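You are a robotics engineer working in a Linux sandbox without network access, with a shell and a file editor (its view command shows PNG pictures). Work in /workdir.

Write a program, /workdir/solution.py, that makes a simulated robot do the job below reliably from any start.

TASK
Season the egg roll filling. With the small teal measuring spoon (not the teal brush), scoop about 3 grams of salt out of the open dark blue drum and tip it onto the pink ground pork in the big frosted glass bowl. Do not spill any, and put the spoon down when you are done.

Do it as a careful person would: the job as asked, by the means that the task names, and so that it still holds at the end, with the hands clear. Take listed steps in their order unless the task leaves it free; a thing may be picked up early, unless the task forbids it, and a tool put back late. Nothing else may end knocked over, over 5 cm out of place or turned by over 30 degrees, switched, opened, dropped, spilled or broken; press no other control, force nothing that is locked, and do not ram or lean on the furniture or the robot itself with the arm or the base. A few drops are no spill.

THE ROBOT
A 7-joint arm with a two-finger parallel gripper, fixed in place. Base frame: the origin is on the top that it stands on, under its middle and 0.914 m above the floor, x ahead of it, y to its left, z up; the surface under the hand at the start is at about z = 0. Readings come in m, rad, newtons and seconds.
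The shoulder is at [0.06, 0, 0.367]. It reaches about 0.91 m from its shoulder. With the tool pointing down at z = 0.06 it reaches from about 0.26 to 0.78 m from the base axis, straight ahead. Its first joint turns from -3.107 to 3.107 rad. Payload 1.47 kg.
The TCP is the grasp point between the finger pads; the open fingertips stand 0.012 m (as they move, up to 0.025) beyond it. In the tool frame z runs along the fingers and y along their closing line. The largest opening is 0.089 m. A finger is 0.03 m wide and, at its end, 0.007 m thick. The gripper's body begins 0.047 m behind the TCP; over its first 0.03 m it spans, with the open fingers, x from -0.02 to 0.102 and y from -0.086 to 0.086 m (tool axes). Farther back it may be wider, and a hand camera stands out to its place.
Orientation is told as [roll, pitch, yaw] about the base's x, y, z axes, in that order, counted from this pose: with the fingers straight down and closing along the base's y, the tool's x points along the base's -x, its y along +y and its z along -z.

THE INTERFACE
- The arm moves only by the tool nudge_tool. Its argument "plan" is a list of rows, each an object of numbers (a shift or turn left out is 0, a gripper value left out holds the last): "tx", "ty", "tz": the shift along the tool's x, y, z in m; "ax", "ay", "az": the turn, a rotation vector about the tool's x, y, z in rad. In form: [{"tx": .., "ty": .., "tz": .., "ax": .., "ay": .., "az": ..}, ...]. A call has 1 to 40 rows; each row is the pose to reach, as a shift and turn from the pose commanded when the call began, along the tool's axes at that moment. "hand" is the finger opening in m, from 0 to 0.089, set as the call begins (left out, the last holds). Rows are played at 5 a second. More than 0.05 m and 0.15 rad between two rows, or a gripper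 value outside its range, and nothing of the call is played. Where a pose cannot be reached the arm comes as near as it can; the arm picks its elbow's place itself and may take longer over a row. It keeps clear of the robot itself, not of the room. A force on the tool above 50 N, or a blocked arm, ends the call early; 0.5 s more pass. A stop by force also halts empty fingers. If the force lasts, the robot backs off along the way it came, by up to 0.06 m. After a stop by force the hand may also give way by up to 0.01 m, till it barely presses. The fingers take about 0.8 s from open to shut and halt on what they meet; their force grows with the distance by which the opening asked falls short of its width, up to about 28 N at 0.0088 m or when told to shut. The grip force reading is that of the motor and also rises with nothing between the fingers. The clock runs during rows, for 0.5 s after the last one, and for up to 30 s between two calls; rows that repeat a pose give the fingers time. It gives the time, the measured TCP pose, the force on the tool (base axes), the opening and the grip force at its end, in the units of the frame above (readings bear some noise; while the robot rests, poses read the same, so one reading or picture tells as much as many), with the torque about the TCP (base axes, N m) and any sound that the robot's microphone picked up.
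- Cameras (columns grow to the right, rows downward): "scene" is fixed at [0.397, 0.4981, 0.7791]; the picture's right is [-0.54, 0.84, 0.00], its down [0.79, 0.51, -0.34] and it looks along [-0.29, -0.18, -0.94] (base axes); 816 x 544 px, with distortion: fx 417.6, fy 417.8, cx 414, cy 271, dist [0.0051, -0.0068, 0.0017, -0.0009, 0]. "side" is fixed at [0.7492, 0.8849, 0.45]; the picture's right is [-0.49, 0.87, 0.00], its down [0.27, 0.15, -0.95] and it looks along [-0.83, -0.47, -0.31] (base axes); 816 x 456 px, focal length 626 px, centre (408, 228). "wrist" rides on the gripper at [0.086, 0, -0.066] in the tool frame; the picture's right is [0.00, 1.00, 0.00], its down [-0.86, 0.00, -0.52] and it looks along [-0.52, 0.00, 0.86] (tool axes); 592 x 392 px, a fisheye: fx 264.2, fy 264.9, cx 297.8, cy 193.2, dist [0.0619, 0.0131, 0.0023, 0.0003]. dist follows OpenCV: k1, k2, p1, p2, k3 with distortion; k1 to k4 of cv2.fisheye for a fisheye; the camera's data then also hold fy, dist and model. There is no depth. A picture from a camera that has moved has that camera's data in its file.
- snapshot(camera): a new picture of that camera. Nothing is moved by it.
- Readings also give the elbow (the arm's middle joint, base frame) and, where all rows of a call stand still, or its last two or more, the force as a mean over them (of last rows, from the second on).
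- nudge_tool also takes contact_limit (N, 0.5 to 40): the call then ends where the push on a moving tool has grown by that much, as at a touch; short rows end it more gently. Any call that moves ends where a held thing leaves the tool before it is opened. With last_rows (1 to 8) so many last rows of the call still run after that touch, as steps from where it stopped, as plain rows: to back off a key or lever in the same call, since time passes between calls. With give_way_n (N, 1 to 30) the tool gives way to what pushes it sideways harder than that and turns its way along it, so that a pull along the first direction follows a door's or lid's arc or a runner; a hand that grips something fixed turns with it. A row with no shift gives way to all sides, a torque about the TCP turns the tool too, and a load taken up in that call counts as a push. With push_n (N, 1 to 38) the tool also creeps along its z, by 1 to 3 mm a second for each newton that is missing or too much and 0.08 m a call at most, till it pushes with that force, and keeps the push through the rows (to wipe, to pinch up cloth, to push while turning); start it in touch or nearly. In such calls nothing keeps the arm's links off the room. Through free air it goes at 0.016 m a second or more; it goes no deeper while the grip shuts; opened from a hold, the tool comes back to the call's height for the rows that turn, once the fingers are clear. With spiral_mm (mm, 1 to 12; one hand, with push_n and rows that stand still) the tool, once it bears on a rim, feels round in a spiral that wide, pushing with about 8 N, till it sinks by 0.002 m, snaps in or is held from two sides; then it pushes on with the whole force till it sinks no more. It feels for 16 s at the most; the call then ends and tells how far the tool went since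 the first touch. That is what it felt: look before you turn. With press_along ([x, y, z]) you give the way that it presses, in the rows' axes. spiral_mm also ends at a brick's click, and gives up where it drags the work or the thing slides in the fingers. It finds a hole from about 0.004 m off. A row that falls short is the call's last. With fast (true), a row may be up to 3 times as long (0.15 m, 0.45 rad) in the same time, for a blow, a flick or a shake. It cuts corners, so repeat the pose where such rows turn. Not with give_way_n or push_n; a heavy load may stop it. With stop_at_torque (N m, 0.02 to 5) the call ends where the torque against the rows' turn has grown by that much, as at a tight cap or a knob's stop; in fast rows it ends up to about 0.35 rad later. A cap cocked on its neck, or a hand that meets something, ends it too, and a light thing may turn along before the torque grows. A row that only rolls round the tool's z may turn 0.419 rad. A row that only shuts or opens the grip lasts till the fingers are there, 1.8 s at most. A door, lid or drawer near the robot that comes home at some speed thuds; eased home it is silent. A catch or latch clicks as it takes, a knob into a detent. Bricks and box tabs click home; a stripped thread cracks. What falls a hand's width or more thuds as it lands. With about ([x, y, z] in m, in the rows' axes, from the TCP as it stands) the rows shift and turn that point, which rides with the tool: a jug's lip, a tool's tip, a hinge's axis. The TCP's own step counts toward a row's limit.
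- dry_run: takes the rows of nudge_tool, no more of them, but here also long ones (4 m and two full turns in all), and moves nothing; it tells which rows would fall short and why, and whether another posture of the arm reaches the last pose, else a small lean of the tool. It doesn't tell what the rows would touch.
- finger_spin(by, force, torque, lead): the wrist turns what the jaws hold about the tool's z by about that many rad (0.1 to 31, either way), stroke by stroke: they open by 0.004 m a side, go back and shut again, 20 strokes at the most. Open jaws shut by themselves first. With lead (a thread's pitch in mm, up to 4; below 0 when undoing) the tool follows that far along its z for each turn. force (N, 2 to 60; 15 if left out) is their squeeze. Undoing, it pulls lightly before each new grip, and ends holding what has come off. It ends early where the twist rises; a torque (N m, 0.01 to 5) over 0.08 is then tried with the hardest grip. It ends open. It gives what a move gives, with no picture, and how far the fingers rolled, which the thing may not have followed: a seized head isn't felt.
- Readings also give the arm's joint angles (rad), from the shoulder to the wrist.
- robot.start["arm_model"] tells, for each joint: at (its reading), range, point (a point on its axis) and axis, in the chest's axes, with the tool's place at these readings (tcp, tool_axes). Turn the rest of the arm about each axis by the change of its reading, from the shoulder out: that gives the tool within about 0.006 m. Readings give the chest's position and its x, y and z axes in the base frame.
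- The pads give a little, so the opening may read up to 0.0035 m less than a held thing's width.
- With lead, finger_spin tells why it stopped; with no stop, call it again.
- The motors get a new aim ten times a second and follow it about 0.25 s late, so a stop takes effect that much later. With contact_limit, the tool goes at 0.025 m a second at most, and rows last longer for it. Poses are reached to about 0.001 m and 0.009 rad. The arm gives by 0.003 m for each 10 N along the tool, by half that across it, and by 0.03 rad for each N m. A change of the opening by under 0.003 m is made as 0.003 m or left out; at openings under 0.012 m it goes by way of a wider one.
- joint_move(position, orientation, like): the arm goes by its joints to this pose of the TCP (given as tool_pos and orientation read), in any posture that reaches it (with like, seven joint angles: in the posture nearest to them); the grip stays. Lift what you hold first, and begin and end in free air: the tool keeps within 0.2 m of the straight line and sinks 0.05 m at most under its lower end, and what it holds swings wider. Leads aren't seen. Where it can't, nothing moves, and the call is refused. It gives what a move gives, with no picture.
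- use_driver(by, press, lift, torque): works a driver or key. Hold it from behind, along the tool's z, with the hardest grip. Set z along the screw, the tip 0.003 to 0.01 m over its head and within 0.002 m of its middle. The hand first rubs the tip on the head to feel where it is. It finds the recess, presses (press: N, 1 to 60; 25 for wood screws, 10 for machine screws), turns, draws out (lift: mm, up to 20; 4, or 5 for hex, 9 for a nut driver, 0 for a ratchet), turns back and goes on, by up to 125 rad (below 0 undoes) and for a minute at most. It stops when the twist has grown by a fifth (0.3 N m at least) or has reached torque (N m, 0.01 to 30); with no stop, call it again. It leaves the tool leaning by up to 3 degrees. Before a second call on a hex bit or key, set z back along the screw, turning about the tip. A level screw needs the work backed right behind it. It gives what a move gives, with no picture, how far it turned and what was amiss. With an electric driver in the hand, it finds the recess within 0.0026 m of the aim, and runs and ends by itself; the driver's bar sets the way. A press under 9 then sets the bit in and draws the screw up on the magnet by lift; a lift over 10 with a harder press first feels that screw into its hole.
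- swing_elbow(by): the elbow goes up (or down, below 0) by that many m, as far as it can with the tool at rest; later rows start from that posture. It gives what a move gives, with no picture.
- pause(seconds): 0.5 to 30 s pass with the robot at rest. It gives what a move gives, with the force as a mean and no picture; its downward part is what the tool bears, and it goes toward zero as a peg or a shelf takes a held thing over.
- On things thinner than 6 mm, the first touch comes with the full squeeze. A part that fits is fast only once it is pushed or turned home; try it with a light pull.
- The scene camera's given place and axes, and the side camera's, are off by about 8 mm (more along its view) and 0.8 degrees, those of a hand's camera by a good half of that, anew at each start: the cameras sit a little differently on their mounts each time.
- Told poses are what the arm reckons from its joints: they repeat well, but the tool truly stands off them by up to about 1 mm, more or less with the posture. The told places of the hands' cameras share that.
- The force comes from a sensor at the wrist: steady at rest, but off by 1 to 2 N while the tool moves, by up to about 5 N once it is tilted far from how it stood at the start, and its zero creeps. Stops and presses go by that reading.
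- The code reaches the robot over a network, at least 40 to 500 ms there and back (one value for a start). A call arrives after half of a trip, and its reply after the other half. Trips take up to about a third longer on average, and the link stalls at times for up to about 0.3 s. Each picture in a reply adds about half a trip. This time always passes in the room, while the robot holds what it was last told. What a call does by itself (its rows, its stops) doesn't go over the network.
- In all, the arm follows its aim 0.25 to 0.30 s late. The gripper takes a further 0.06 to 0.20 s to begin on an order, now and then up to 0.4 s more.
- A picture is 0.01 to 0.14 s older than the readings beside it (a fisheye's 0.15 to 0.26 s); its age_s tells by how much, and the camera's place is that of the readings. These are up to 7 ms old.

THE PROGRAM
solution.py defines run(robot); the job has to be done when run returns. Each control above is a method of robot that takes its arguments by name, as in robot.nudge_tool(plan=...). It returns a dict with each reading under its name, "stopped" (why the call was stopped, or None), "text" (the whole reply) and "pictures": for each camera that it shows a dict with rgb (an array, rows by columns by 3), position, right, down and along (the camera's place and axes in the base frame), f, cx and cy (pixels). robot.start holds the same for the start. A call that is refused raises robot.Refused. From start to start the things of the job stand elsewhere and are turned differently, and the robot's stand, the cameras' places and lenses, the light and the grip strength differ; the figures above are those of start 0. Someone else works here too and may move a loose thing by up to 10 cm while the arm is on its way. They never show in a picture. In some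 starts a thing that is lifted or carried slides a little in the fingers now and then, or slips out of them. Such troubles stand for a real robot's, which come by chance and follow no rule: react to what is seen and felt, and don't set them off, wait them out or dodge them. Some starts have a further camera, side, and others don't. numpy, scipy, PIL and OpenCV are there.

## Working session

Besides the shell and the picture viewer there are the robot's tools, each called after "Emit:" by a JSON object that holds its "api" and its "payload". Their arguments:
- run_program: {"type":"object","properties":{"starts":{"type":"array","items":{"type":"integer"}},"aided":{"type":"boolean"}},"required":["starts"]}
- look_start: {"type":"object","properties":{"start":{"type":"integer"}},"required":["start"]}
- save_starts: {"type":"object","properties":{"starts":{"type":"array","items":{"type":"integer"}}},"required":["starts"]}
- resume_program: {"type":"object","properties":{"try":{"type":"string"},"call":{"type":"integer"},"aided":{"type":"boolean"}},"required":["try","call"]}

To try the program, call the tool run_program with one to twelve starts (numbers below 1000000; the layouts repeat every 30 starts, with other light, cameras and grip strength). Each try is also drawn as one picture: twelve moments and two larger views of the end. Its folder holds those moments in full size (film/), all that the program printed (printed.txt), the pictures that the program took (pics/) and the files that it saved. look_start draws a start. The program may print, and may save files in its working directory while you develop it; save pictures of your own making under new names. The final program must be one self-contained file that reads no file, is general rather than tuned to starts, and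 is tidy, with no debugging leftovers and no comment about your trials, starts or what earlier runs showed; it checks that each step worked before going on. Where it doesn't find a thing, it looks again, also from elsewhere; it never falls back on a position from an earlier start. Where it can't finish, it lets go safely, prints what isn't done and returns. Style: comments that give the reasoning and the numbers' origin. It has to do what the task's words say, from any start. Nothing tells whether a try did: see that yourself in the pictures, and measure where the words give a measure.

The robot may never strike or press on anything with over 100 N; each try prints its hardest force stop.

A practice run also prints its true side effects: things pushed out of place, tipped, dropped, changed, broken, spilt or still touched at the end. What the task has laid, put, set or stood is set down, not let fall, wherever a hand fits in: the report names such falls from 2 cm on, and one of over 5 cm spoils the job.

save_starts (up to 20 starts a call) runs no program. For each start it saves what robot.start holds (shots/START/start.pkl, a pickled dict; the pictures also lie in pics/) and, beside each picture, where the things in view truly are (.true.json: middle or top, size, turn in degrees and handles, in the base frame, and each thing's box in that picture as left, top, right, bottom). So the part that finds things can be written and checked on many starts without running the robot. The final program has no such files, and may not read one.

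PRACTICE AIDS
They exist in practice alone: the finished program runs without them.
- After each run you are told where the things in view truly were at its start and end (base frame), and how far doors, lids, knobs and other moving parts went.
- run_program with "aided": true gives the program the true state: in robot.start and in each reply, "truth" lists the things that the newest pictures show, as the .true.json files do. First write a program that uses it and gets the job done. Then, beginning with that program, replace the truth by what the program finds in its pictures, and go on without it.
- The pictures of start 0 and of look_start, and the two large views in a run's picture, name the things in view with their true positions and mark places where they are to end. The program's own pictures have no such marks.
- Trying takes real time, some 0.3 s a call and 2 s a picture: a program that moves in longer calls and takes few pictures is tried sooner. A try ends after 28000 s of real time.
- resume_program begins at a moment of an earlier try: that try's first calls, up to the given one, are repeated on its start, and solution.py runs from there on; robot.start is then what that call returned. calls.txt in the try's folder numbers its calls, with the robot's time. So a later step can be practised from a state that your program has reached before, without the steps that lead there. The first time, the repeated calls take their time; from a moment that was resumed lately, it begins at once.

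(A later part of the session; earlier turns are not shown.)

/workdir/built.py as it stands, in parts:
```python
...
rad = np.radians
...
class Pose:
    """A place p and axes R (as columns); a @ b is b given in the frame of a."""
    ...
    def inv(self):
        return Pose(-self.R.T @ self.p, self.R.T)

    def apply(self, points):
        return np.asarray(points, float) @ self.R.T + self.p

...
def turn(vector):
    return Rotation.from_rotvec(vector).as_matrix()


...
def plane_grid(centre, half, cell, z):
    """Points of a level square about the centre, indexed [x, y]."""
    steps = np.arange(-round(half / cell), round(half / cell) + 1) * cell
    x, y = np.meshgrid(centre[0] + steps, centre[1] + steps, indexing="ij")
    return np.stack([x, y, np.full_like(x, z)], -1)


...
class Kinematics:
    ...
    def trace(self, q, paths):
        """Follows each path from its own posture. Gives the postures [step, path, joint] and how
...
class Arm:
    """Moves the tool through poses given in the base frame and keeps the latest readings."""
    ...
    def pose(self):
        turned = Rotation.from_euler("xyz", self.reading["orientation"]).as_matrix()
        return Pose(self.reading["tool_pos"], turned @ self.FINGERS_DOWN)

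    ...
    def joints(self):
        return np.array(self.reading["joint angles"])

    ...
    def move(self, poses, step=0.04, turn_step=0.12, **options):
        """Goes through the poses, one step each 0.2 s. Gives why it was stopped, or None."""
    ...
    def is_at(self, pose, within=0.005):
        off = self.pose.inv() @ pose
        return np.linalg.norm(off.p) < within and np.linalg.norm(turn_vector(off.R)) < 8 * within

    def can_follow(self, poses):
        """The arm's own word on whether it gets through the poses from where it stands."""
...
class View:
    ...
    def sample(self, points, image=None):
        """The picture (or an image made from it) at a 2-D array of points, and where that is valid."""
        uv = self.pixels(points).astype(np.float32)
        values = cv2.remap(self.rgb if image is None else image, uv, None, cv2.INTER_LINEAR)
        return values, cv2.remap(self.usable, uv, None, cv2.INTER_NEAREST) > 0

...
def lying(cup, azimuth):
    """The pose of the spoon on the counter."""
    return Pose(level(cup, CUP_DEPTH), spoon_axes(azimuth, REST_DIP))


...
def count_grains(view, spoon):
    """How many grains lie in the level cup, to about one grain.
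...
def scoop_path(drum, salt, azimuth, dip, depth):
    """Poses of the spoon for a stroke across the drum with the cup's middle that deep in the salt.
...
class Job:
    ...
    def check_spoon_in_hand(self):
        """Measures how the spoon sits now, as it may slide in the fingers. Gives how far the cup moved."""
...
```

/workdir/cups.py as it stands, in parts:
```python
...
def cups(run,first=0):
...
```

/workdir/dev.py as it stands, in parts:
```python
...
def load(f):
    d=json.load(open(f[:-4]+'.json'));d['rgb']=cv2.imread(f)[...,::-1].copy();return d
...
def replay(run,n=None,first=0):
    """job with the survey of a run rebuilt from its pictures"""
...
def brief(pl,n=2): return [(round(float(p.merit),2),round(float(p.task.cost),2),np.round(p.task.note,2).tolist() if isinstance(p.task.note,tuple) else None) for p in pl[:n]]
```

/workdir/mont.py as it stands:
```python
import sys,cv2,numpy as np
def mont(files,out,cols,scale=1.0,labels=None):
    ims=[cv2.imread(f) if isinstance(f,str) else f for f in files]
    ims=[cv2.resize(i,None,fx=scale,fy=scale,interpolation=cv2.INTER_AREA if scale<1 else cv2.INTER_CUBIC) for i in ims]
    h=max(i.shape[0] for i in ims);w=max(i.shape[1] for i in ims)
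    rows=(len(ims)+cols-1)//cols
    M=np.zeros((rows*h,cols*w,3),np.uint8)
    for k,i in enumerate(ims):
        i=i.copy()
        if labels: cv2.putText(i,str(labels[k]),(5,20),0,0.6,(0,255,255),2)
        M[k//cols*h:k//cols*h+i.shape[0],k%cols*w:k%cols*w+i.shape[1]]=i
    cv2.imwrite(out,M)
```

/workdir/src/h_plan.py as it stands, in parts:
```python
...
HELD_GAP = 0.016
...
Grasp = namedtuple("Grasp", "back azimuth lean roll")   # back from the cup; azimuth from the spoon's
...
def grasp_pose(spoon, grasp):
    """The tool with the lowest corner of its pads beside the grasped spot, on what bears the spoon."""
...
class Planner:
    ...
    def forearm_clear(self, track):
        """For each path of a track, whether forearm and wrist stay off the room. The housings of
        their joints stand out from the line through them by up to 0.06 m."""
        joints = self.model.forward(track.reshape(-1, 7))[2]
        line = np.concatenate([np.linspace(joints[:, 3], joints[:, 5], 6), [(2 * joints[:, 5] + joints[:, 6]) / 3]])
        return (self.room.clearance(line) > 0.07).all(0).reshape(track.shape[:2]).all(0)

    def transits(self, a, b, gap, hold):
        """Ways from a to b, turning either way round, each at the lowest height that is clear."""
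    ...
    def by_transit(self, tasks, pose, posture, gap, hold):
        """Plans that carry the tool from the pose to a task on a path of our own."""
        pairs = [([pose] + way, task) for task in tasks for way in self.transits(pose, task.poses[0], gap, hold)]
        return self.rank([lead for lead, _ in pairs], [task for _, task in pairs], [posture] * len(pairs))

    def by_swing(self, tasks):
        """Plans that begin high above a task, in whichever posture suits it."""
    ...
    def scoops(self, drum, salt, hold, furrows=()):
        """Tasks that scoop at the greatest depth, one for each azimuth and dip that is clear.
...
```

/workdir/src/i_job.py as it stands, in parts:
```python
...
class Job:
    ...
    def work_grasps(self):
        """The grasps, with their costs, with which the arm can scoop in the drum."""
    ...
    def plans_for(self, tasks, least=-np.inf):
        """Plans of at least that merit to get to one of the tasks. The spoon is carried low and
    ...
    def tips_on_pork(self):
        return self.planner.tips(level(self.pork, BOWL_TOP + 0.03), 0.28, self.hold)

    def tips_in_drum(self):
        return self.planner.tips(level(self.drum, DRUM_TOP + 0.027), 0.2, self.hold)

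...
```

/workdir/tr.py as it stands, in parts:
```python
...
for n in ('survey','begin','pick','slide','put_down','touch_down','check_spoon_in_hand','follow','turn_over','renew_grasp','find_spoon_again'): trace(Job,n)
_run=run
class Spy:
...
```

View /workdir/runs/050_start169/film.png

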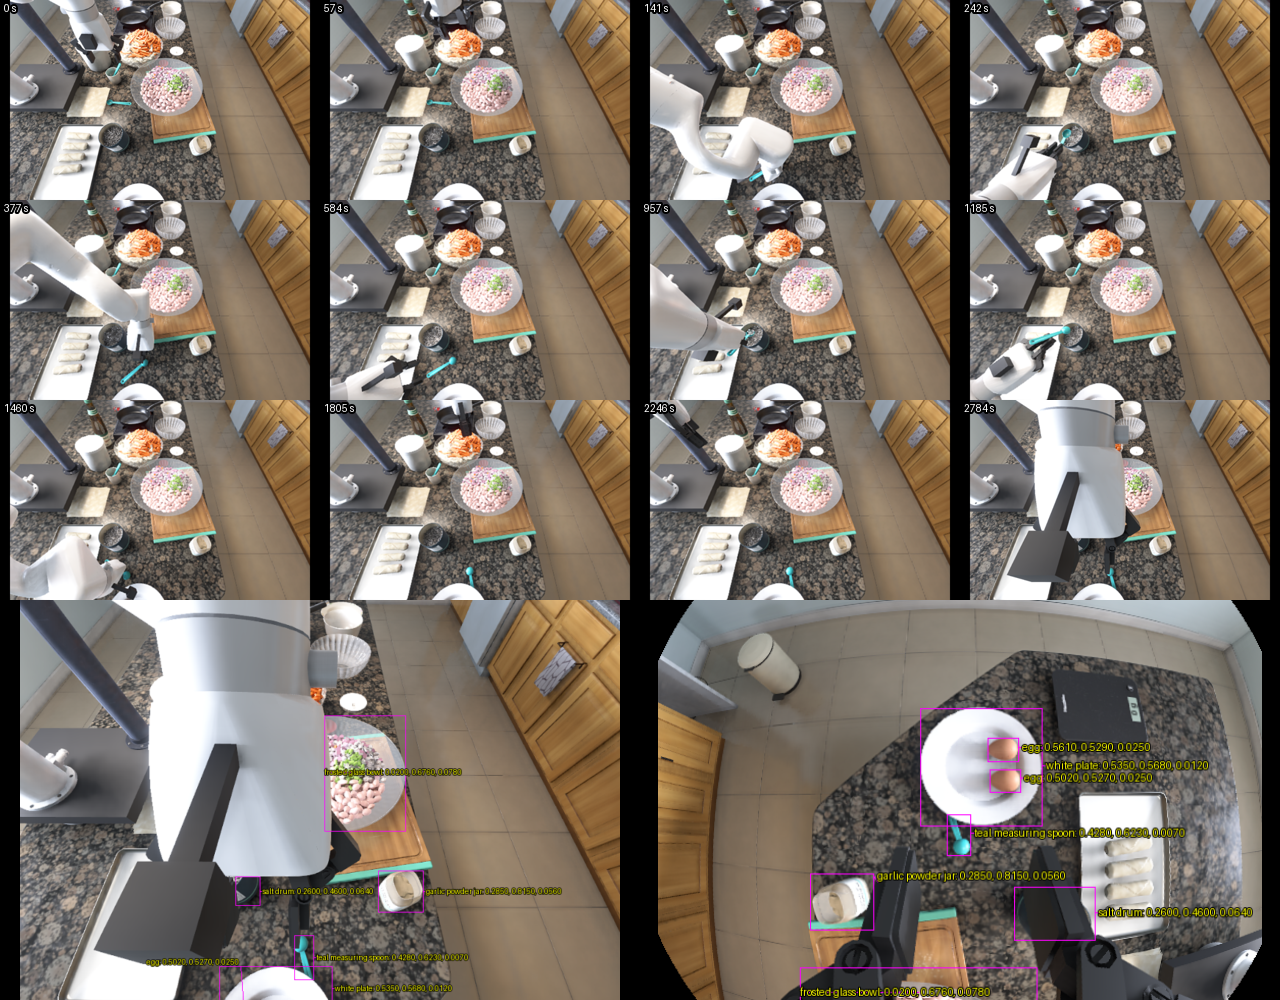

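```bash
cd /workdir && cat cups.py; cat > t.py <<'E'
from dev import *
job=replay('runs/050_start164');P=job.planner
print(job.drum,job.salt,job.bowl,job.pork)
flat=lying(np.zeros(2),0)
for lean in (45,53,60,63):
  for back in (.088,.095):
    for droop in (0,2,-2):
      g=Grasp(back,0,rad(lean),0);hold=grasp_pose(flat,g).inv()@flat@Pose(np.zeros(3),turn([0,rad(droop),0]))
      T=P.scoops(job.drum,job.salt,hold);pl=P.by_swing(T);job.hold=hold
      tips=job.tips_on_pork(),job.tips_in_drum()
      print(lean,back,droop,len(T),len(pl),brief(pl,3),[len(t) for t in tips],[[len(P.by_transit(t,p.task.poses[-1],p.end,HELD_GAP,hold)) for t in tips] for p in pl[:3]],flush=True)
E
timeout 550 python t.py
```

```text
"""cups.py RUN... : rectified close-ups of the held cup, with reading"""
from dev import *
def cups(run,first=0):
    f=f'v/C{os.path.basename(run)}.pkl'
    if os.path.exists(f): return pickle.load(open(f,'rb'))
    s,V=wrist_views(run,0.015);out=[]
    resumed=not os.path.exists(run+"/pics/000_wrist.png")
    try: mount=Pose([0,0,0],np.eye(3)) if resumed else replay(run,4).mount
    except Exception: mount=pickle.load(open(f'v/J{os.path.basename(run)}_0.pkl','rb'))[1]
    sp=Pose([0,0,CUP_DEPTH],spoon_axes(0,REST_DIP));hold=None
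    H=[grasp_pose(sp,Grasp(b,0,rad(l),0)).inv()@sp for l in (45,60,30) for b in (.075,.055,.04)]
    for k,v in enumerate(V):
        if k<12 and not resumed: continue
        v.pose=v.told@mount;best=(None,[0])
        if (teal(v)[1][250:330,280:320]>.3).mean()<.3: continue
        for h in ([hold] if hold else [])+H:
            r=fit_spoon([v],v.tool@h,np.array([.01,.003,.004,.03,.08,.03]))
            if r[1][0]>best[1][0]: best=r
            if best[1][0]>.85: break
        if best[1][0]>.6:
            hold=v.tool.inv()@best[0];out.append((k,v,best[0]))
    pickle.dump(out,open(f,'wb'));return out
def crop(v,p,n=150): return v.sample(p.apply(plane_grid([0,0],.0195,.039/n,0)))[0][::-1,::-1,::-1].copy()
if __name__=='__main__':
    ims=[];L=[]
    for r in sys.argv[1:]:
        for run in sorted(glob.glob('runs/'+r+'*')):
            for k,v,p in cups(run):
                ims.append(crop(v,p,140));L.append(f"{run.split('start')[1]}:{k} {count_grains(v,p):.1f}")
    mont(ims,'v/a.png',10,1,L)
[ 0.8603 -0.212   0.    ] 0.09877742385450072 [0.8428 0.1085 0.    ] [0.8456 0.0412 0.115 ]
45 0.088 0 26 0 [] [68, 38] []
45 0.088 2 26 0 [] [71, 39] []
45 0.088 -2 28 0 [] [68, 36] []
45 0.095 0 26 0 [] [69, 36] []
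45 0.095 2 26 0 [] [69, 33] []
45 0.095 -2 26 0 [] [69, 36] []
53 0.088 0 24 0 [] [69, 32] []
53 0.088 2 20 1 [(-0.36, 0.3, [6.02, 0.66])] [69, 35] [[4, 3]]
53 0.088 -2 26 0 [] [68, 32] []
53 0.095 0 22 0 [] [69, 32] []
53 0.095 2 20 6 [(-0.16, 0.3, [6.02, 0.66]), (-0.29, 0.3, [0.0, 0.66]), (-0.35, 0.3, [0.0, 0.66])] [69, 32] [[4, 3], [1, 4], [1, 3]]
53 0.095 -2 22 0 [] [69, 32] []
60 0.088 0 20 7 [(0.03, 0.3, [6.02, 0.66]), (-0.02, 0.3, [6.02, 0.66]), (-0.02, 0.3, [6.02, 0.66])] [69, 28] [[4, 1], [1, 2], [1, 5]]
60 0.088 2 20 9 [(0.03, 0.3, [6.02, 0.66]), (-0.06, 0.3, [0.26, 0.66]), (-0.12, 0.3, [0.26, 0.66])] [72, 31] [[4, 1], [1, 3], [1, 3]]
60 0.088 -2 22 2 [(-0.08, 0.3, [6.02, 0.66]), (-0.17, 0.3, [0.0, 0.66])] [69, 32] [[5, 1], [1, 5]]
60 0.095 0 20 7 [(0.03, 0.3, [6.02, 0.66]), (-0.02, 0.3, [6.02, 0.66]), (-0.02, 0.3, [6.02, 0.66])] [69, 28] [[4, 1], [3, 2], [1, 5]]
60 0.095 2 20 6 [(0.03, 0.3, [6.02, 0.66]), (0.0, 0.3, [0.26, 0.66]), (-0.13, 0.3, [0.26, 0.66])] [70, 28] [[4, 1], [1, 3], [1, 2]]
60 0.095 -2 20 2 [(0.0, 0.3, [6.02, 0.66]), (-0.08, 0.3, [0.0, 0.66])] [69, 28] [[5, 1], [1, 4]]
63 0.088 0 20 6 [(0.03, 0.3, [6.02, 0.66]), (-0.03, 0.3, [0.26, 0.66]), (-0.14, 0.3, [0.26, 0.66])] [72, 28] [[4, 1], [1, 3], [1, 2]]
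63 0.088 2 20 3 [(-0.04, 0.3, [0.26, 0.66]), (-0.17, 0.3, [0.26, 0.66]), (-0.18, 0.3, [0.0, 0.66])] [72, 34] [[1, 3], [1, 2], [1, 5]]
63 0.088 -2 20 7 [(0.03, 0.3, [6.02, 0.66]), (-0.02, 0.3, [6.02, 0.66]), (-0.02, 0.3, [6.02, 0.66])] [69, 28] [[4, 1], [1, 5], [2, 2]]
63 0.095 0 20 6 [(0.03, 0.3, [6.02, 0.66]), (0.01, 0.3, [0.26, 0.66]), (-0.14, 0.3, [0.26, 0.66])] [70, 28] [[4, 1], [1, 3], [1, 2]]
63 0.095 2 20 4 [(0.03, 0.3, [6.02, 0.66]), (-0.03, 0.3, [0.26, 0.66]), (-0.17, 0.3, [0.26, 0.66])] [72, 36] [[5, 4], [1, 3], [1, 2]]
63 0.095 -2 20 7 [(0.03, 0.3, [6.02, 0.66]), (-0.02, 0.3, [6.02, 0.66]), (-0.02, 0.3, [6.02, 0.66])] [69, 28] [[4, 1], [2, 2], [1, 5]]
```

```bash
cd /workdir && awk '$0 ~ /./' runs/050_start166/calls.txt | sed -n 118,160p | cut -c1-200; cat x.py; cat xs.py
```

```text
118 298.6 s snapshot
119 304.5 s nudge_tool
120 307.0 s joint_move
121 313.4 s dry_run
122 322.2 s nudge_tool
123 323.2 s nudge_tool
124 324.5 s pause
125 324.7 s snapshot
126 333.5 s nudge_tool
127 346.2 s nudge_tool
128 348.2 s nudge_tool
129 352.7 s nudge_tool
130 355.1 s nudge_tool
131 357.3 s joint_move
132 358.5 s pause
133 358.8 s snapshot
134 360.3 s nudge_tool
135 361.6 s pause
136 361.8 s snapshot
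137 363.1 s nudge_tool
138 364.3 s pause
139 364.6 s snapshot
140 370.3 s nudge_tool
141 372.6 s joint_move
142 373.8 s pause
143 374.1 s snapshot
144 375.4 s nudge_tool
145 376.7 s pause
146 376.9 s snapshot
147 378.3 s nudge_tool
148 379.5 s pause
149 379.8 s snapshot
150 390.3 s nudge_tool
151 392.3 s joint_move
152 393.5 s pause
153 393.8 s snapshot
154 395.1 s nudge_tool
155 396.4 s pause
156 396.7 s snapshot
157 398.1 s nudge_tool
158 399.3 s pause
159 399.5 s snapshot
160 416.0 s nudge_tool
def run(robot):
    j=setup(robot);shot(j,'start');T=DRUM_TOP
    for d in (25,35,45,55):
        spoon_go(j,[(0,T+.005,d,0)]*1+[(0,T+.004,d,0),(0,T+.035,0,0)]);shot(j,f'dip{d}')
    for depth in (.0035,.004,.0045,.005,.0055,.006,.0065):
        j.go([s@j.hold.inv() for s in scoop_path(j.drum,j.salt,j.az,rad(55),depth)],step=.005,turn_step=.08,contact_limit=12)
        shot(j,f's{depth*1000:.1f}')
        spoon_go(j,[(0,T+.005,55,0),(0,T+.004,55,0),(0,T+.035,0,0),(0,T+.04,-20,0),(0,T+.045,-20,0),(0,T+.035,0,0)]);shot(j,'dip55')
HOLD=Pose([0.0499, 0.00249, 0.07669],[[0.747612, -0.002693, 0.66413], [0.011687, -0.999784, -0.017209], [0.664033, 0.020627, -0.747419]])
MOUNT=Pose([0.00199, 0.00054, 0.00258],[[0.999931, -0.003053, 0.011363], [0.003052, 0.999995, 8e-05], [-0.011363, -4.5e-05, 0.999935]])

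class Kinematics:
    def __init__(s,st): pass
SHOTS=[]
def setup(robot):
    j=Job(robot);j.hold,j.mount=HOLD,MOUNT;j.drum=np.array([.26,.46,0]);j.salt=.094
    j.az=azimuth_of((j.arm.pose@j.hold).R[:,0]);return j
def shot(j,label):
    g=j.weigh();p=j.arm.pose@j.hold
    im=j.view.sample(p.apply(plane_grid([0.003,0],.025,.05/160,0)))[0][::-1,::-1,::-1].copy()
    cv2.putText(im,f"{label} {g/GRAIN:.1f}",(2,156),0,.42,(0,255,255),1);SHOTS.append(im)
    A=SHOTS+[0*im]*(-len(SHOTS)%10)
    cv2.imwrite('sheet.png',np.vstack([np.hstack(A[i:i+10]) for i in range(0,len(A),10)]));return g
def spoon_go(j,keys,**k):
    j.go([Pose(level(j.drum+a*heading(j.az),z),spoon_axes(j.az,rad(d),rad(r)))@j.hold.inv() for a,z,d,r in keys],**{'step':.005,'turn_step':.08,**k})
```

```bash
cd /workdir && python - <<'E'
from dev import *
job=replay('runs/050_start166');print(job.drum,job.salt,len(job.stations))
E
cat > solution.py <<'E'
import sys;sys.path.insert(0,'/workdir')
import os;os.environ['X']='1'
from built import *
import pickle
np.set_printoptions(precision=3,suppress=True,linewidth=160)
def run(robot):
    st=pickle.load(open('/workdir/shots/16/start.pkl','rb'))
    r=robot.pause(seconds=.5);robot.start={**st,**r}
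    j=Job(robot);j.mount=pickle.load(open('/workdir/v/J050_start166_0.pkl','rb'))[1]
    flat=lying(np.zeros(2),0);j.hold=grasp_pose(flat,Grasp(.075,0,rad(45),0)).inv()@flat
    print(j.check_spoon_in_hand(),j.arm.joints,j.arm.model.low,j.arm.model.high)
    path=[s@j.hold.inv() for s in scoop_path(np.array([.26,.46,0]),.0985,rad(60),rad(55),.0045)]
    tr,fr=j.arm.model.trace(j.arm.joints[None],[[j.arm.pose]+path]);print(fr);print(tr[:,0])
    print(j.arm.can_follow(path))
    for p in path:
        s=j.arm.move([p],step=.005,turn_step=.08,contact_limit=12);print(s,j.arm.joints,j.arm.is_at(p))
E
```

```text
[0.2581 0.4581 0.    ] 0.09869671936244817 7
```

Emit:
{"api": "resume_program", "payload": {"try": "runs/050_start166", "call": 125}}

```text
start 166: the program ran to its end; ended at 340 s after 17 calls; force stops 0; side effects: measuring spoon is still touched; picture: runs/051_start166/film.png
truly, at the start (base frame, m): teal measuring spoon middle [0.033, 0.457, 0.003], turned 89.0 degrees; salt drum middle [0.26, 0.46, 0.064], turned 0.0 degrees; frosted glass bowl middle [0.02, 0.676, 0.078], turned 0.0 degrees; teal pastry brush middle [-0.112, 0.391, 0.062], turned 109.0 degrees; brush cup middle [-0.105, 0.375, 0.038], turned 0.0 degrees; carrot piece middle [-0.149, 0.597, 0.02], turned 100.0 degrees; carrot piece middle [-0.136, 0.624, 0.023], turned 20.0 degrees; cornstarch lid middle [-0.245, 0.247, 0.148], turned 0.0 degrees; big fluted bowl middle [-0.297, 0.511, 0.054], turned 0.0 degrees; garlic powder lid middle [-0.24, 0.665, 0.008], turned 0.0 degrees; cornstarch canister middle [-0.245, 0.247, 0.076], turned 0.0 degrees; oyster sauce cap middle [-0.426, 0.25, 0.29], turned 112.0 degrees; egg roll wrapper middle [0.041, 0.26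, 0.005], its own corners [[-0.057, 0.177, 0.003], [0.12, 0.161, 0.005], [0.136, 0.339, 0.005], [-0.041, 0.355, 0.004]], 100% lying open; egg roll wrapper middle [0.038, 0.258, 0.003], its own corners [[-0.056, 0.172, 0.002], [0.121, 0.162, 0.002], [0.132, 0.34, 0.003], [-0.046, 0.35, 0.002]], 100% lying open; egg roll wrapper middle [0.044, 0.259, 0.002], its own corners [[-0.043, 0.165, 0.002], [0.135, 0.171, 0.001], [0.13, 0.349, 0.002], [-0.048, 0.343, 0.002]], 100% lying open; egg roll wrapper middle [0.043, 0.255, 0.004], its own corners [[-0.04, 0.158, 0.004], [0.137, 0.17, 0.004], [0.126, 0.348, 0.004], [-0.052, 0.336, 0.004]], 100% lying open
truly, at the end (base frame, m): teal measuring spoon middle [0.238, 0.421, 0.153], turned -120.0 degrees; salt drum middle [0.26, 0.46, 0.064], turned 0.0 degrees; frosted glass bowl middle [0.02, 0.676, 0.078], turned 0.0 degrees; egg roll middle [0.237, 0.27, 0.018], turned 87.0 degrees; egg roll middle [0.282, 0.27, 0.018], turned 90.0 degrees; egg roll middle [0.327, 0.27, 0.018], turned 93.0 degrees; steel tray middle [0.33, 0.27, 0.009], turned 0.0 degrees; egg roll middle [0.372, 0.27, 0.018], turned 96.0 degrees; egg roll wrapper middle [0.041, 0.26, 0.005], its own corners [[-0.057, 0.177, 0.003], [0.12, 0.161, 0.005], [0.136, 0.339, 0.005], [-0.041, 0.355, 0.004]], 100% lying open; egg roll wrapper middle [0.044, 0.259, 0.002], its own corners [[-0.043, 0.165, 0.002], [0.135, 0.171, 0.001], [0.13, 0.349, 0.002], [-0.048, 0.343, 0.002]], 100% lying open; egg roll wrapper middle [0.043, 0.255, 0.004], its own corners [[-0.04, 0.158, 0.004], [0.137, 0.17, 0.004], [0.126, 0.348, 0.004], [-0.052, 0.336, 0.004]], 100% lying open; egg roll wrapper middle [0.041, 0.257, 0.001], its own corners [[-0.051, 0.168, 0.001],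 [0.128, 0.164, 0.001], [0.132, 0.343, 0.001], [-0.047, 0.346, 0.001]], 100% lying open; egg middle [0.502, 0.527, 0.025], turned -11.0 degrees; teal pastry brush middle [-0.112, 0.391, 0.062], turned 109.0 degrees; brush cup middle [-0.105, 0.375, 0.038], turned 0.0 degrees; egg middle [0.561, 0.529, 0.025], turned -43.0 degrees
truly, parts that move: linen drawer slides from 0 (shut) to 360 (open) mm: 0 at the start, 0 to 0 on the way, 0 at the end
0.005397661891014523 [ 0.759  0.054  0.611  2.925  0.44  -0.527 -0.164] [-3.054 -2.025 -3.054 -0.052 -3.054 -1.658 -3.054] [3.054 2.059 3.054 3.159 3.054 3.107 3.054]
[-1.]
[[ 0.759  0.054  0.611  2.925  0.44  -0.527 -0.164]
 [ 0.774  0.22   0.608  2.897  0.464 -0.759 -0.201]
 [ 0.783  0.067  0.634  2.769  0.791 -0.326 -0.472]
 [ 0.594 -0.007  0.546  2.673 -0.33   0.096  0.416]]
False
None [ 0.794  0.227  0.599  2.896  0.48  -0.773 -0.201] True
None [ 2.135  0.546 -1.079  2.025  0.539  1.119 -0.279] True
None [ 2.08   0.597 -1.025  2.     0.579  1.098 -0.3  ] True
None [ 2.229  0.497 -1.077  2.234  0.677  0.737 -0.361] True
None [ 2.328  0.407 -1.094  2.396  0.744  0.463 -0.401] True
None [ 2.295  0.265 -0.958  2.548  0.927  0.115 -0.557] True
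None [ 1.574  0.134 -0.25   2.724  0.468 -0.246 -0.192] True
None [ 2.431  0.314 -1.248  2.353  0.469  0.634 -0.209] True
None [ 2.461  0.284 -1.288  2.356  0.445  0.644 -0.199] True
None [ 1.913  0.321 -0.634  2.894  0.061 -0.757  0.272] True
None [ 1.805  0.829 -0.431  2.838  0.248 -1.461  0.469] True
None [ 1.803  0.81  -0.438  2.85   0.23  -1.466  0.464] True
None [ 1.902  0.209 -0.593  2.92   0.168 -0.698  0.147] True
```

```bash
cd /workdir && cat > rs.py <<'E'
"""helpers for resumed tests: job=resume(robot,run) rebuilds the Job from the run's survey"""
import sys;sys.path.insert(0,'/workdir')
import os;here=os.getcwd();os.chdir('/workdir')
from dev import *
exec(open('/workdir/tr.py').read().split('_run=run')[0]);exec('def _wg'+open('/workdir/tr.py').read().split('def _wg')[1])
def resume(robot,run,grasp=None,n=None):
    job=replay('/workdir/runs/'+run,n);os.chdir(here)
    robot.start={**job.robot.start,**robot.pause(seconds=.5)}
    job.robot,job.arm=robot,Arm(robot)
    job.choices=job.work_grasps()
    if grasp:
        flat=lying(np.zeros(2),0);job.hold=grasp_pose(flat,Grasp(grasp[0],0,rad(grasp[1]),0)).inv()@flat
        job.check_spoon_in_hand()
    return job
E
cat > solution.py <<'E'
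import sys;sys.path.insert(0,'/workdir')
from rs import *
def run(robot):
    j=resume(robot,'050_start166',(.075,45));j.load=3
    print(j.arm.joints,(j.arm.pose@j.hold).p,j.arm.pose.p)
    P=j.planner;T=j.tips_in_drum()
    pairs=[([j.arm.pose]+w,t) for t in T for w in P.transits(j.arm.pose,t.poses[0],j.arm.gap,j.hold)]
    tr,fr=P.model.trace(np.array([j.arm.joints]*len(pairs)),[l+t.poses for l,t in pairs])
    print(len(T),len(pairs),np.sort(fr)[-10:],P.forearm_clear(tr).sum(),P.forearm_clear(j.arm.joints[None,None]))
    print(tr[:4,0])
    pl=j.plans_for(T);print(len(pl),[j.arm.can_follow(p.lead+p.task.poses) for p in pl[:10]])
    pickle.dump((j.arm.reading['joint angles'],j.arm.pose.p,j.arm.pose.R,j.hold.p,j.hold.R),open('/workdir/v/s166.pkl','wb'))
E
```

```text
(no output)
```

Emit:
{"api": "resume_program", "payload": {"try": "runs/050_start166", "call": 126}}

```text
start 166: the program crashed; ended at 320 s after 0 calls; force stops 0; side effects: measuring spoon is still touched; picture: runs/052_start166/film.png
truly, at the start (base frame, m): teal measuring spoon middle [0.033, 0.457, 0.003], turned 89.0 degrees; salt drum middle [0.26, 0.46, 0.064], turned 0.0 degrees; frosted glass bowl middle [0.02, 0.676, 0.078], turned 0.0 degrees; teal pastry brush middle [-0.112, 0.391, 0.062], turned 109.0 degrees; brush cup middle [-0.105, 0.375, 0.038], turned 0.0 degrees; carrot piece middle [-0.149, 0.597, 0.02], turned 100.0 degrees; carrot piece middle [-0.136, 0.624, 0.023], turned 20.0 degrees; cornstarch lid middle [-0.245, 0.247, 0.148], turned 0.0 degrees; big fluted bowl middle [-0.297, 0.511, 0.054], turned 0.0 degrees; garlic powder lid middle [-0.24, 0.665, 0.008], turned 0.0 degrees; cornstarch canister middle [-0.245, 0.247, 0.076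], turned 0.0 degrees; oyster sauce cap middle [-0.426, 0.25, 0.29], turned 112.0 degrees; egg roll wrapper middle [0.041, 0.26, 0.005], its own corners [[-0.057, 0.177, 0.003], [0.12, 0.161, 0.005], [0.136, 0.339, 0.005], [-0.041, 0.355, 0.004]], 100% lying open; egg roll wrapper middle [0.038, 0.258, 0.003], its own corners [[-0.056, 0.172, 0.002], [0.121, 0.162, 0.002], [0.132, 0.34, 0.003], [-0.046, 0.35, 0.002]], 100% lying open; egg roll wrapper middle [0.044, 0.259, 0.002], its own corners [[-0.043, 0.165, 0.002], [0.135, 0.171, 0.001], [0.13, 0.349, 0.002], [-0.048, 0.343, 0.002]], 100% lying open; egg roll wrapper middle [0.043, 0.255, 0.004], its own corners [[-0.04, 0.158, 0.004], [0.137, 0.17, 0.004], [0.126, 0.348, 0.004], [-0.052, 0.336, 0.004]], 100% lying open
truly, at the end (base frame, m): teal measuring spoon middle [0.241, 0.428, 0.132], turned -120.0 degrees; salt drum middle [0.26, 0.46, 0.064], turned 0.0 degrees; frosted glass bowl middle [0.02, 0.676, 0.078], turned 0.0 degrees; egg roll middle [0.237, 0.27, 0.018], turned 87.0 degrees; egg roll middle [0.282, 0.27, 0.018], turned 90.0 degrees; egg roll middle [0.327, 0.27, 0.018], turned 93.0 degrees; steel tray middle [0.33, 0.27, 0.009], turned 0.0 degrees; egg roll middle [0.372, 0.27, 0.018], turned 96.0 degrees; egg roll wrapper middle [0.044, 0.259, 0.002], its own corners [[-0.043, 0.165, 0.002], [0.135, 0.171, 0.001], [0.13, 0.349, 0.002], [-0.048, 0.343, 0.002]], 100% lying open; egg roll wrapper middle [0.041, 0.26, 0.005], its own corners [[-0.057, 0.177, 0.003], [0.12, 0.161, 0.005], [0.136, 0.339, 0.005], [-0.041, 0.355, 0.004]], 100% lying open; egg roll wrapper middle [0.043, 0.255, 0.004], its own corners [[-0.04, 0.158, 0.004], [0.137, 0.17, 0.004], [0.126, 0.348, 0.004], [-0.052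, 0.336, 0.004]], 100% lying open; egg roll wrapper middle [0.041, 0.257, 0.001], its own corners [[-0.051, 0.168, 0.001], [0.128, 0.164, 0.001], [0.132, 0.343, 0.001], [-0.047, 0.346, 0.001]], 100% lying open; egg middle [0.502, 0.527, 0.025], turned -11.0 degrees; teal pastry brush middle [-0.112, 0.391, 0.062], turned 109.0 degrees; brush cup middle [-0.105, 0.375, 0.038], turned 0.0 degrees; white plate middle [0.535, 0.568, 0.012], turned 0.0 degrees
Traceback (most recent call last):
FileNotFoundError: [Errno 2] No such file or directory: '.link/up'
```

```bash
cd /workdir && sed -i "s/^import os;here=.*$//; s/;os.chdir(here)//" rs.py && cat rs.py | head -8
```

```text
"""helpers for resumed tests: job=resume(robot,run) rebuilds the Job from the run's survey"""
import sys;sys.path.insert(0,'/workdir')

from dev import *
exec(open('/workdir/tr.py').read().split('_run=run')[0]);exec('def _wg'+open('/workdir/tr.py').read().split('def _wg')[1])
def resume(robot,run,grasp=None,n=None):
    job=replay('/workdir/runs/'+run,n)
    robot.start={**job.robot.start,**robot.pause(seconds=.5)}
```

Emit:
{"api": "resume_program", "payload": {"try": "runs/050_start166", "call": 126}}

```text
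start 166: the program ran to its end; ended at 343 s after 3 calls; force stops 0; side effects: measuring spoon is still touched; picture: runs/053_start166/film.png
truly, at the start (base frame, m): teal measuring spoon middle [0.033, 0.457, 0.003], turned 89.0 degrees; salt drum middle [0.26, 0.46, 0.064], turned 0.0 degrees; frosted glass bowl middle [0.02, 0.676, 0.078], turned 0.0 degrees; teal pastry brush middle [-0.112, 0.391, 0.062], turned 109.0 degrees; brush cup middle [-0.105, 0.375, 0.038], turned 0.0 degrees; carrot piece middle [-0.149, 0.597, 0.02], turned 100.0 degrees; carrot piece middle [-0.136, 0.624, 0.023], turned 20.0 degrees; cornstarch lid middle [-0.245, 0.247, 0.148], turned 0.0 degrees; big fluted bowl middle [-0.297, 0.511, 0.054], turned 0.0 degrees; garlic powder lid middle [-0.24, 0.665, 0.008], turned 0.0 degrees; cornstarch canister middle [-0.245, 0.247, 0.076], turned 0.0 degrees; oyster sauce cap middle [-0.426, 0.25, 0.29], turned 112.0 degrees; egg roll wrapper middle [0.041, 0.26, 0.005], its own corners [[-0.057, 0.177, 0.003], [0.12, 0.161, 0.005], [0.136, 0.339, 0.005], [-0.041, 0.355, 0.004]], 100% lying open; egg roll wrapper middle [0.038, 0.258, 0.003], its own corners [[-0.056, 0.172, 0.002], [0.121, 0.162, 0.002], [0.132, 0.34, 0.003], [-0.046, 0.35, 0.002]], 100% lying open; egg roll wrapper middle [0.044, 0.259, 0.002], its own corners [[-0.043, 0.165, 0.002], [0.135, 0.171, 0.001], [0.13, 0.349, 0.002], [-0.048, 0.343, 0.002]], 100% lying open; egg roll wrapper middle [0.043, 0.255, 0.004], its own corners [[-0.04, 0.158, 0.004], [0.137, 0.17, 0.004], [0.126, 0.348, 0.004], [-0.052, 0.336, 0.004]], 100% lying open
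truly, at the end (base frame, m): teal measuring spoon middle [0.243, 0.431, 0.132], turned -120.0 degrees; salt drum middle [0.26, 0.46, 0.064], turned 0.0 degrees; frosted glass bowl middle [0.02, 0.676, 0.078], turned 0.0 degrees; egg roll middle [0.237, 0.27, 0.018], turned 87.0 degrees; egg roll middle [0.282, 0.27, 0.018], turned 90.0 degrees; egg roll middle [0.327, 0.27, 0.018], turned 93.0 degrees; steel tray middle [0.33, 0.27, 0.009], turned 0.0 degrees; egg roll middle [0.372, 0.27, 0.018], turned 96.0 degrees; egg roll wrapper middle [0.044, 0.259, 0.002], its own corners [[-0.043, 0.165, 0.002], [0.135, 0.171, 0.001], [0.13, 0.349, 0.002], [-0.048, 0.343, 0.002]], 100% lying open; egg roll wrapper middle [0.041, 0.26, 0.005], its own corners [[-0.057, 0.177, 0.003], [0.12, 0.161, 0.005], [0.136, 0.339, 0.005], [-0.041, 0.355, 0.004]], 100% lying open; egg roll wrapper middle [0.043, 0.255, 0.004], its own corners [[-0.04, 0.158, 0.004], [0.137, 0.17, 0.004], [0.126, 0.348, 0.004], [-0.052, 0.336, 0.004]], 100% lying open; egg roll wrapper middle [0.041, 0.257, 0.001], its own corners [[-0.051, 0.168, 0.001], [0.128, 0.164, 0.001], [0.132, 0.343, 0.001], [-0.047, 0.346, 0.001]], 100% lying open; egg middle [0.502, 0.527, 0.025], turned -11.0 degrees; teal pastry brush middle [-0.112, 0.391, 0.062], turned 109.0 degrees; brush cup middle [-0.105, 0.375, 0.038], turned 0.0 degrees; white plate middle [0.535, 0.568, 0.012], turned 0.0 degrees
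342 check 5; [ 1.859  0.143 -0.442  2.62   1.079 -0.127 -0.714] [0.2654 0.4713 0.129 ] [0.2297 0.4079 0.1718]
54 90 [-1. -1. -1. -1. -1. -1. -1. -1. -1. -1.] 90 [ True]
[[ 1.859   0.143  -0.442   2.62    1.079  -0.127  -0.714 ]
 [ 2.6983  0.1585 -1.3201  2.6574  0.8862 -0.018  -0.5204]
 [ 2.9543  0.3195 -1.6716  2.634   1.0616  0.1608 -0.6314]]
0 []
```

```bash
cd /workdir && cat > at.py <<'E'
"""at.py RUN t1 t2 ... : wrist pictures taken at (just before) these robot times, cropped"""
import sys,glob,cv2,numpy as np
from mont import mont
run='runs/'+sys.argv[1];calls=[l.split() for l in open(run+'/calls.txt')]
snaps=[(int(c[0]),float(c[1])) for c in calls if c[-1]=='snapshot'];F=sorted(glob.glob(run+'/pics/*_wrist.png'),key=lambda f:int(f.split('/')[-1].split('_')[0]))
F=F[-len(snaps):];ims=[];L=[]
for t in map(float,sys.argv[2:]):
    k=max(i for i,s in enumerate(snaps) if s[1]<=t+.6)
    ims.append(cv2.resize(cv2.imread(F[k])[60:340,150:450],None,fx=1.2,fy=1.2));L.append(f"t{snaps[k][1]:.0f} c{snaps[k][0]} {F[k].split('/')[-1][:3]}")
mont(ims,'v/a.png',4,1,L)
E
python at.py 050_start169 243 258 273 286 290 298 336 405 438 465 604 773
```

```text
(no output)
```

View /workdir/v/a.png

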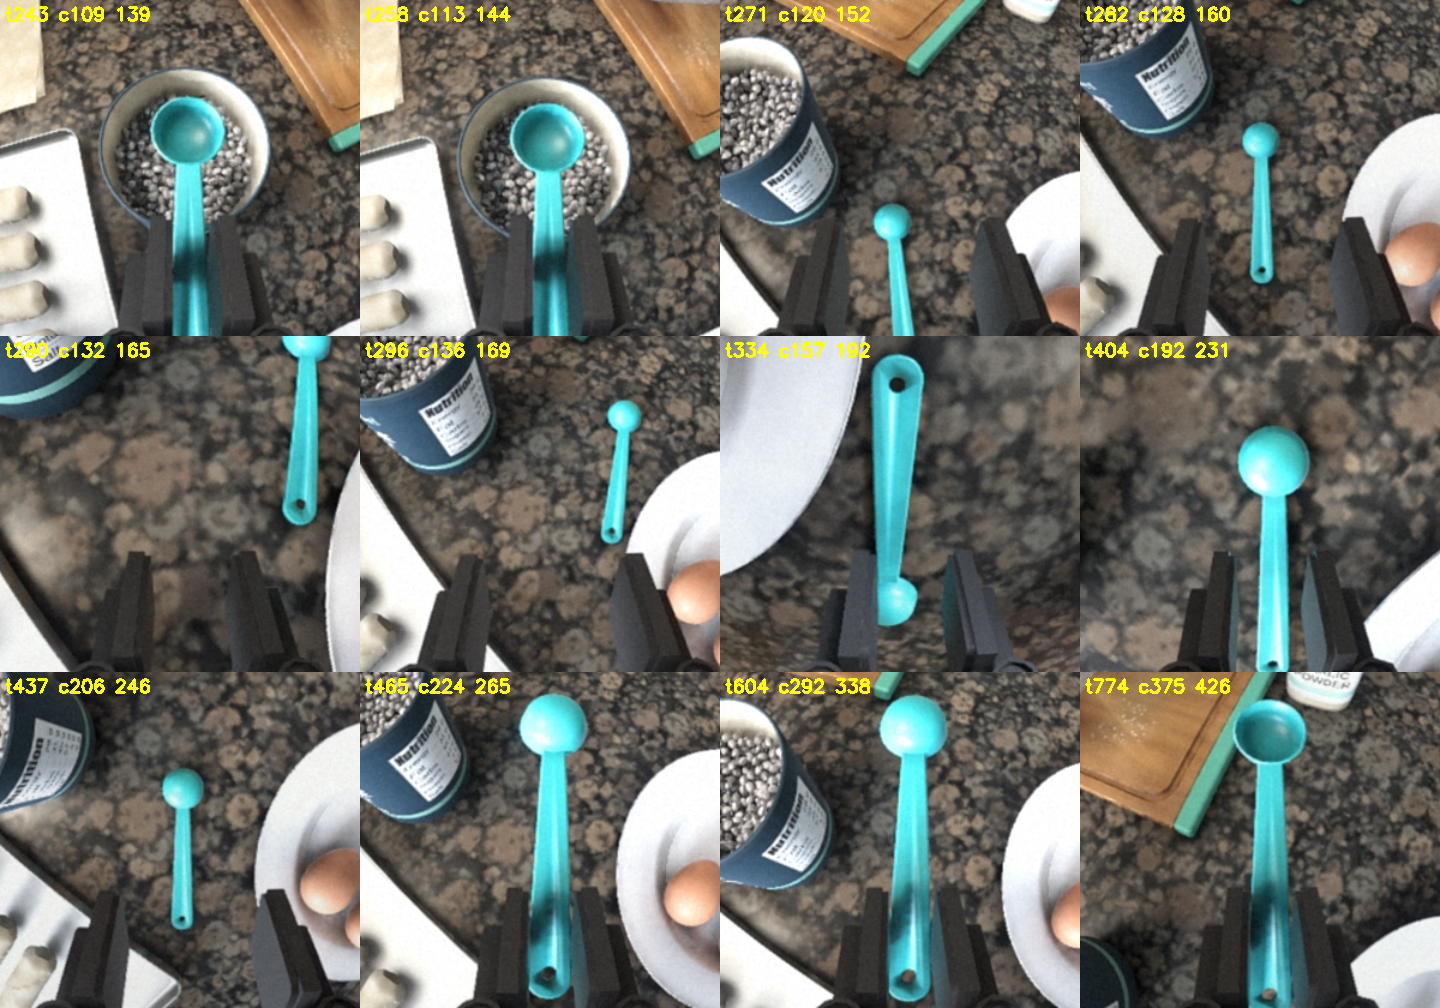

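```bash
cd /workdir
ls v/C*.pkl | wc -l; cat > t.py <<'E'
from cups import *
def prof(v,p):
    g=plane_grid([0,0],.04,.0004,0);im,ok=v.sample(p.apply(g));L=im[...,1:].astype(float).mean(2)
    r=np.linalg.norm(g,axis=2);ang=np.abs(np.arctan2(g[...,1],g[...,0]))
    handle=np.median(L[(g[...,0]<-.02)&(np.abs(g[...,1])<.004)])
    return np.median(L[r<.012])/handle, np.percentile(L[r<.012],20)/handle,handle
rows=[]
for f in sorted(glob.glob('v/C*.pkl')):
    C=pickle.load(open(f,'rb'));F=[prof(v,p) for k,v,p in C if count_grains(v,p)<2]
    if F: F=np.array(F);print(f[3:-4],len(F),'med %.2f..%.2f  p20 %.2f..%.2f h %.0f'%(F[:,0].min(),F[:,0].max(),F[:,1].min(),F[:,1].max(),F[:,2].max()))
C=cups('runs/050_start169')
print([(int(v.name),round(prof(v,p)[0],2),round(prof(v,p)[1],2)) for k,v,p in C][:40])
E
timeout 550 python t.py
```

```text
35
015_start45 1 med 0.58..0.58  p20 0.39..0.39 h 216
016_start45 1 med 0.58..0.58  p20 0.38..0.38 h 224
017_start53 11 med 0.56..2.02  p20 0.43..1.38 h 228
017_start60 5 med 0.73..1.32  p20 0.59..1.05 h 254
019_start53 3 med 0.56..0.65  p20 0.44..0.52 h 242
019_start60 8 med 0.63..0.79  p20 0.45..0.76 h 253
019_start68 4 med 0.47..0.68  p20 0.40..0.54 h 222
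019_start74 5 med 0.64..0.75  p20 0.48..0.65 h 218
022_start93 5 med 0.53..0.79  p20 0.45..0.68 h 248
022_start94 5 med 0.60..0.81  p20 0.40..0.66 h 254
022_start96 7 med 0.46..0.82  p20 0.38..0.73 h 250
022_start97 7 med 0.61..0.74  p20 0.44..0.61 h 238
032_start102 5 med 0.44..0.86  p20 0.38..0.77 h 252
032_start96 5 med 0.57..0.88  p20 0.44..0.76 h 254
037_start105 4 med 0.47..0.72  p20 0.40..0.62 h 213
037_start108 6 med 0.63..0.73  p20 0.41..0.61 h 248
037_start113 5 med 0.51..0.74  p20 0.44..0.67 h 242
037_start117 4 med 0.63..0.74  p20 0.44..0.63 h 248
038_start119 7 med 0.57..1.83  p20 0.48..1.47 h 254
041_start120 6 med 0.51..1.12  p20 0.39..0.88 h 199
041_start125 4 med 0.47..0.73  p20 0.40..0.57 h 236
041_start129 4 med 0.48..0.63  p20 0.42..0.54 h 198
041_start134 4 med 0.58..0.70  p20 0.48..0.64 h 212
047_start136 4 med 0.45..0.71  p20 0.37..0.59 h 202
047_start137 10 med 0.46..0.88  p20 0.39..0.73 h 254
047_start138 4 med 0.60..0.78  p20 0.43..0.66 h 242
047_start139 16 med 0.49..0.75  p20 0.42..0.64 h 196
047_start140 4 med 0.55..0.68  p20 0.44..0.58 h 196
047_start141 4 med 0.63..0.80  p20 0.42..0.72 h 254
047_start142 6 med 0.50..0.72  p20 0.39..0.59 h 248
047_start143 7 med 0.52..0.71  p20 0.47..0.56 h 195
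047_start144 4 med 0.57..0.71  p20 0.41..0.57 h 227
047_start145 10 med 0.59..0.73  p20 0.39..0.63 h 234
047_start146 4 med 0.49..0.71  p20 0.41..0.60 h 228
047_start147 4 med 0.49..0.74  p20 0.41..0.63 h 248
[(103, np.float64(0.58), np.float64(0.45)), (111, np.float64(0.64), np.float64(0.52)), (115, np.float64(0.61), np.float64(0.43)), (120, np.float64(0.59), np.float64(0.39)), (125, np.float64(0.61), np.float64(0.4)), (134, np.float64(0.63), np.float64(0.44)), (139, np.float64(0.63), np.float64(0.44)), (144, np.float64(0.64), np.float64(0.45)), (231, np.float64(1.02), np.float64(0.81)), (258, np.float64(1.06), np.float64(0.88)), (265, np.float64(1.02), np.float64(0.96)), (270, np.float64(1.02), np.float64(0.82)), (274, np.float64(1.01), np.float64(0.81)), (331, np.float64(1.05), np.float64(0.84)), (338, np.float64(1.0), np.float64(0.95)), (342, np.float64(1.0), np.float64(0.87)), (347, np.float64(1.0), np.float64(0.89)), (391, np.float64(0.42), np.float64(0.38)), (418, np.float64(0.6), np.float64(0.49)), (426, np.float64(0.61), np.float64(0.48)), (430, np.float64(0.63), np.float64(0.44)), (434, np.float64(0.62), np.float64(0.44)), (439, np.float64(0.52), np.float64(0.39)), (443, np.float64(0.55), np.float64(0.38)), (451, np.float64(0.76), np.float64(0.55)), (473, np.float64(0.44), np.float64(0.35)), (480, np.float64(0.61), np.float64(0.47)), (485, np.float64(0.6), np.float64(0.42)), (489, np.float64(0.52), np.float64(0.37)), (493, np.float64(0.49), np.float64(0.37)), (497, np.float64(0.55), np.float64(0.38)), (502, np.float64(0.61), np.float64(0.37)), (510, np.float64(0.64), np.float64(0.45)), (514, np.float64(0.63), np.float64(0.43)), (518, np.float64(0.62), np.float64(0.44)), (523, np.float64(0.53), np.float64(0.36)), (531, np.float64(0.63), np.float64(0.46)), (553,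 np.float64(0.5), np.float64(0.4)), (560, np.float64(0.62), np.float64(0.48)), (564, np.float64(0.6), np.float64(0.42))]
```

```bash
cd /workdir && cat > t.py <<'E'
from cups import *
def prof(v,p):
    g=plane_grid([0,0],.04,.0004,0);im,ok=v.sample(p.apply(g));L=im[...,1:].astype(float).mean(2)
    r=np.linalg.norm(g,axis=2)
    handle=np.median(L[(g[...,0]<-.02)&(np.abs(g[...,1])<.004)])
    return np.median(L[r<.012])/handle, np.percentile(L[r<.012],20)/handle,handle
ims=[];L=[]
for f in sorted(glob.glob('v/C*.pkl')):
    for k,v,p in pickle.load(open(f,'rb')):
        a=prof(v,p)
        if count_grains(v,p)<2 and a[0]>.8 and not('169' in f and k>90):
            ims.append(cv2.resize(v.rgb[50:330,160:440,::-1],(230,230)));L.append(f"{f[3:6]}_{f.split('start')[1][:-4]}:{k} {a[0]:.2f} {a[1]:.2f}")
mont(ims,'v/a.png',6,1,L)
E
timeout 550 python t.py
```

```text
(no output)
```

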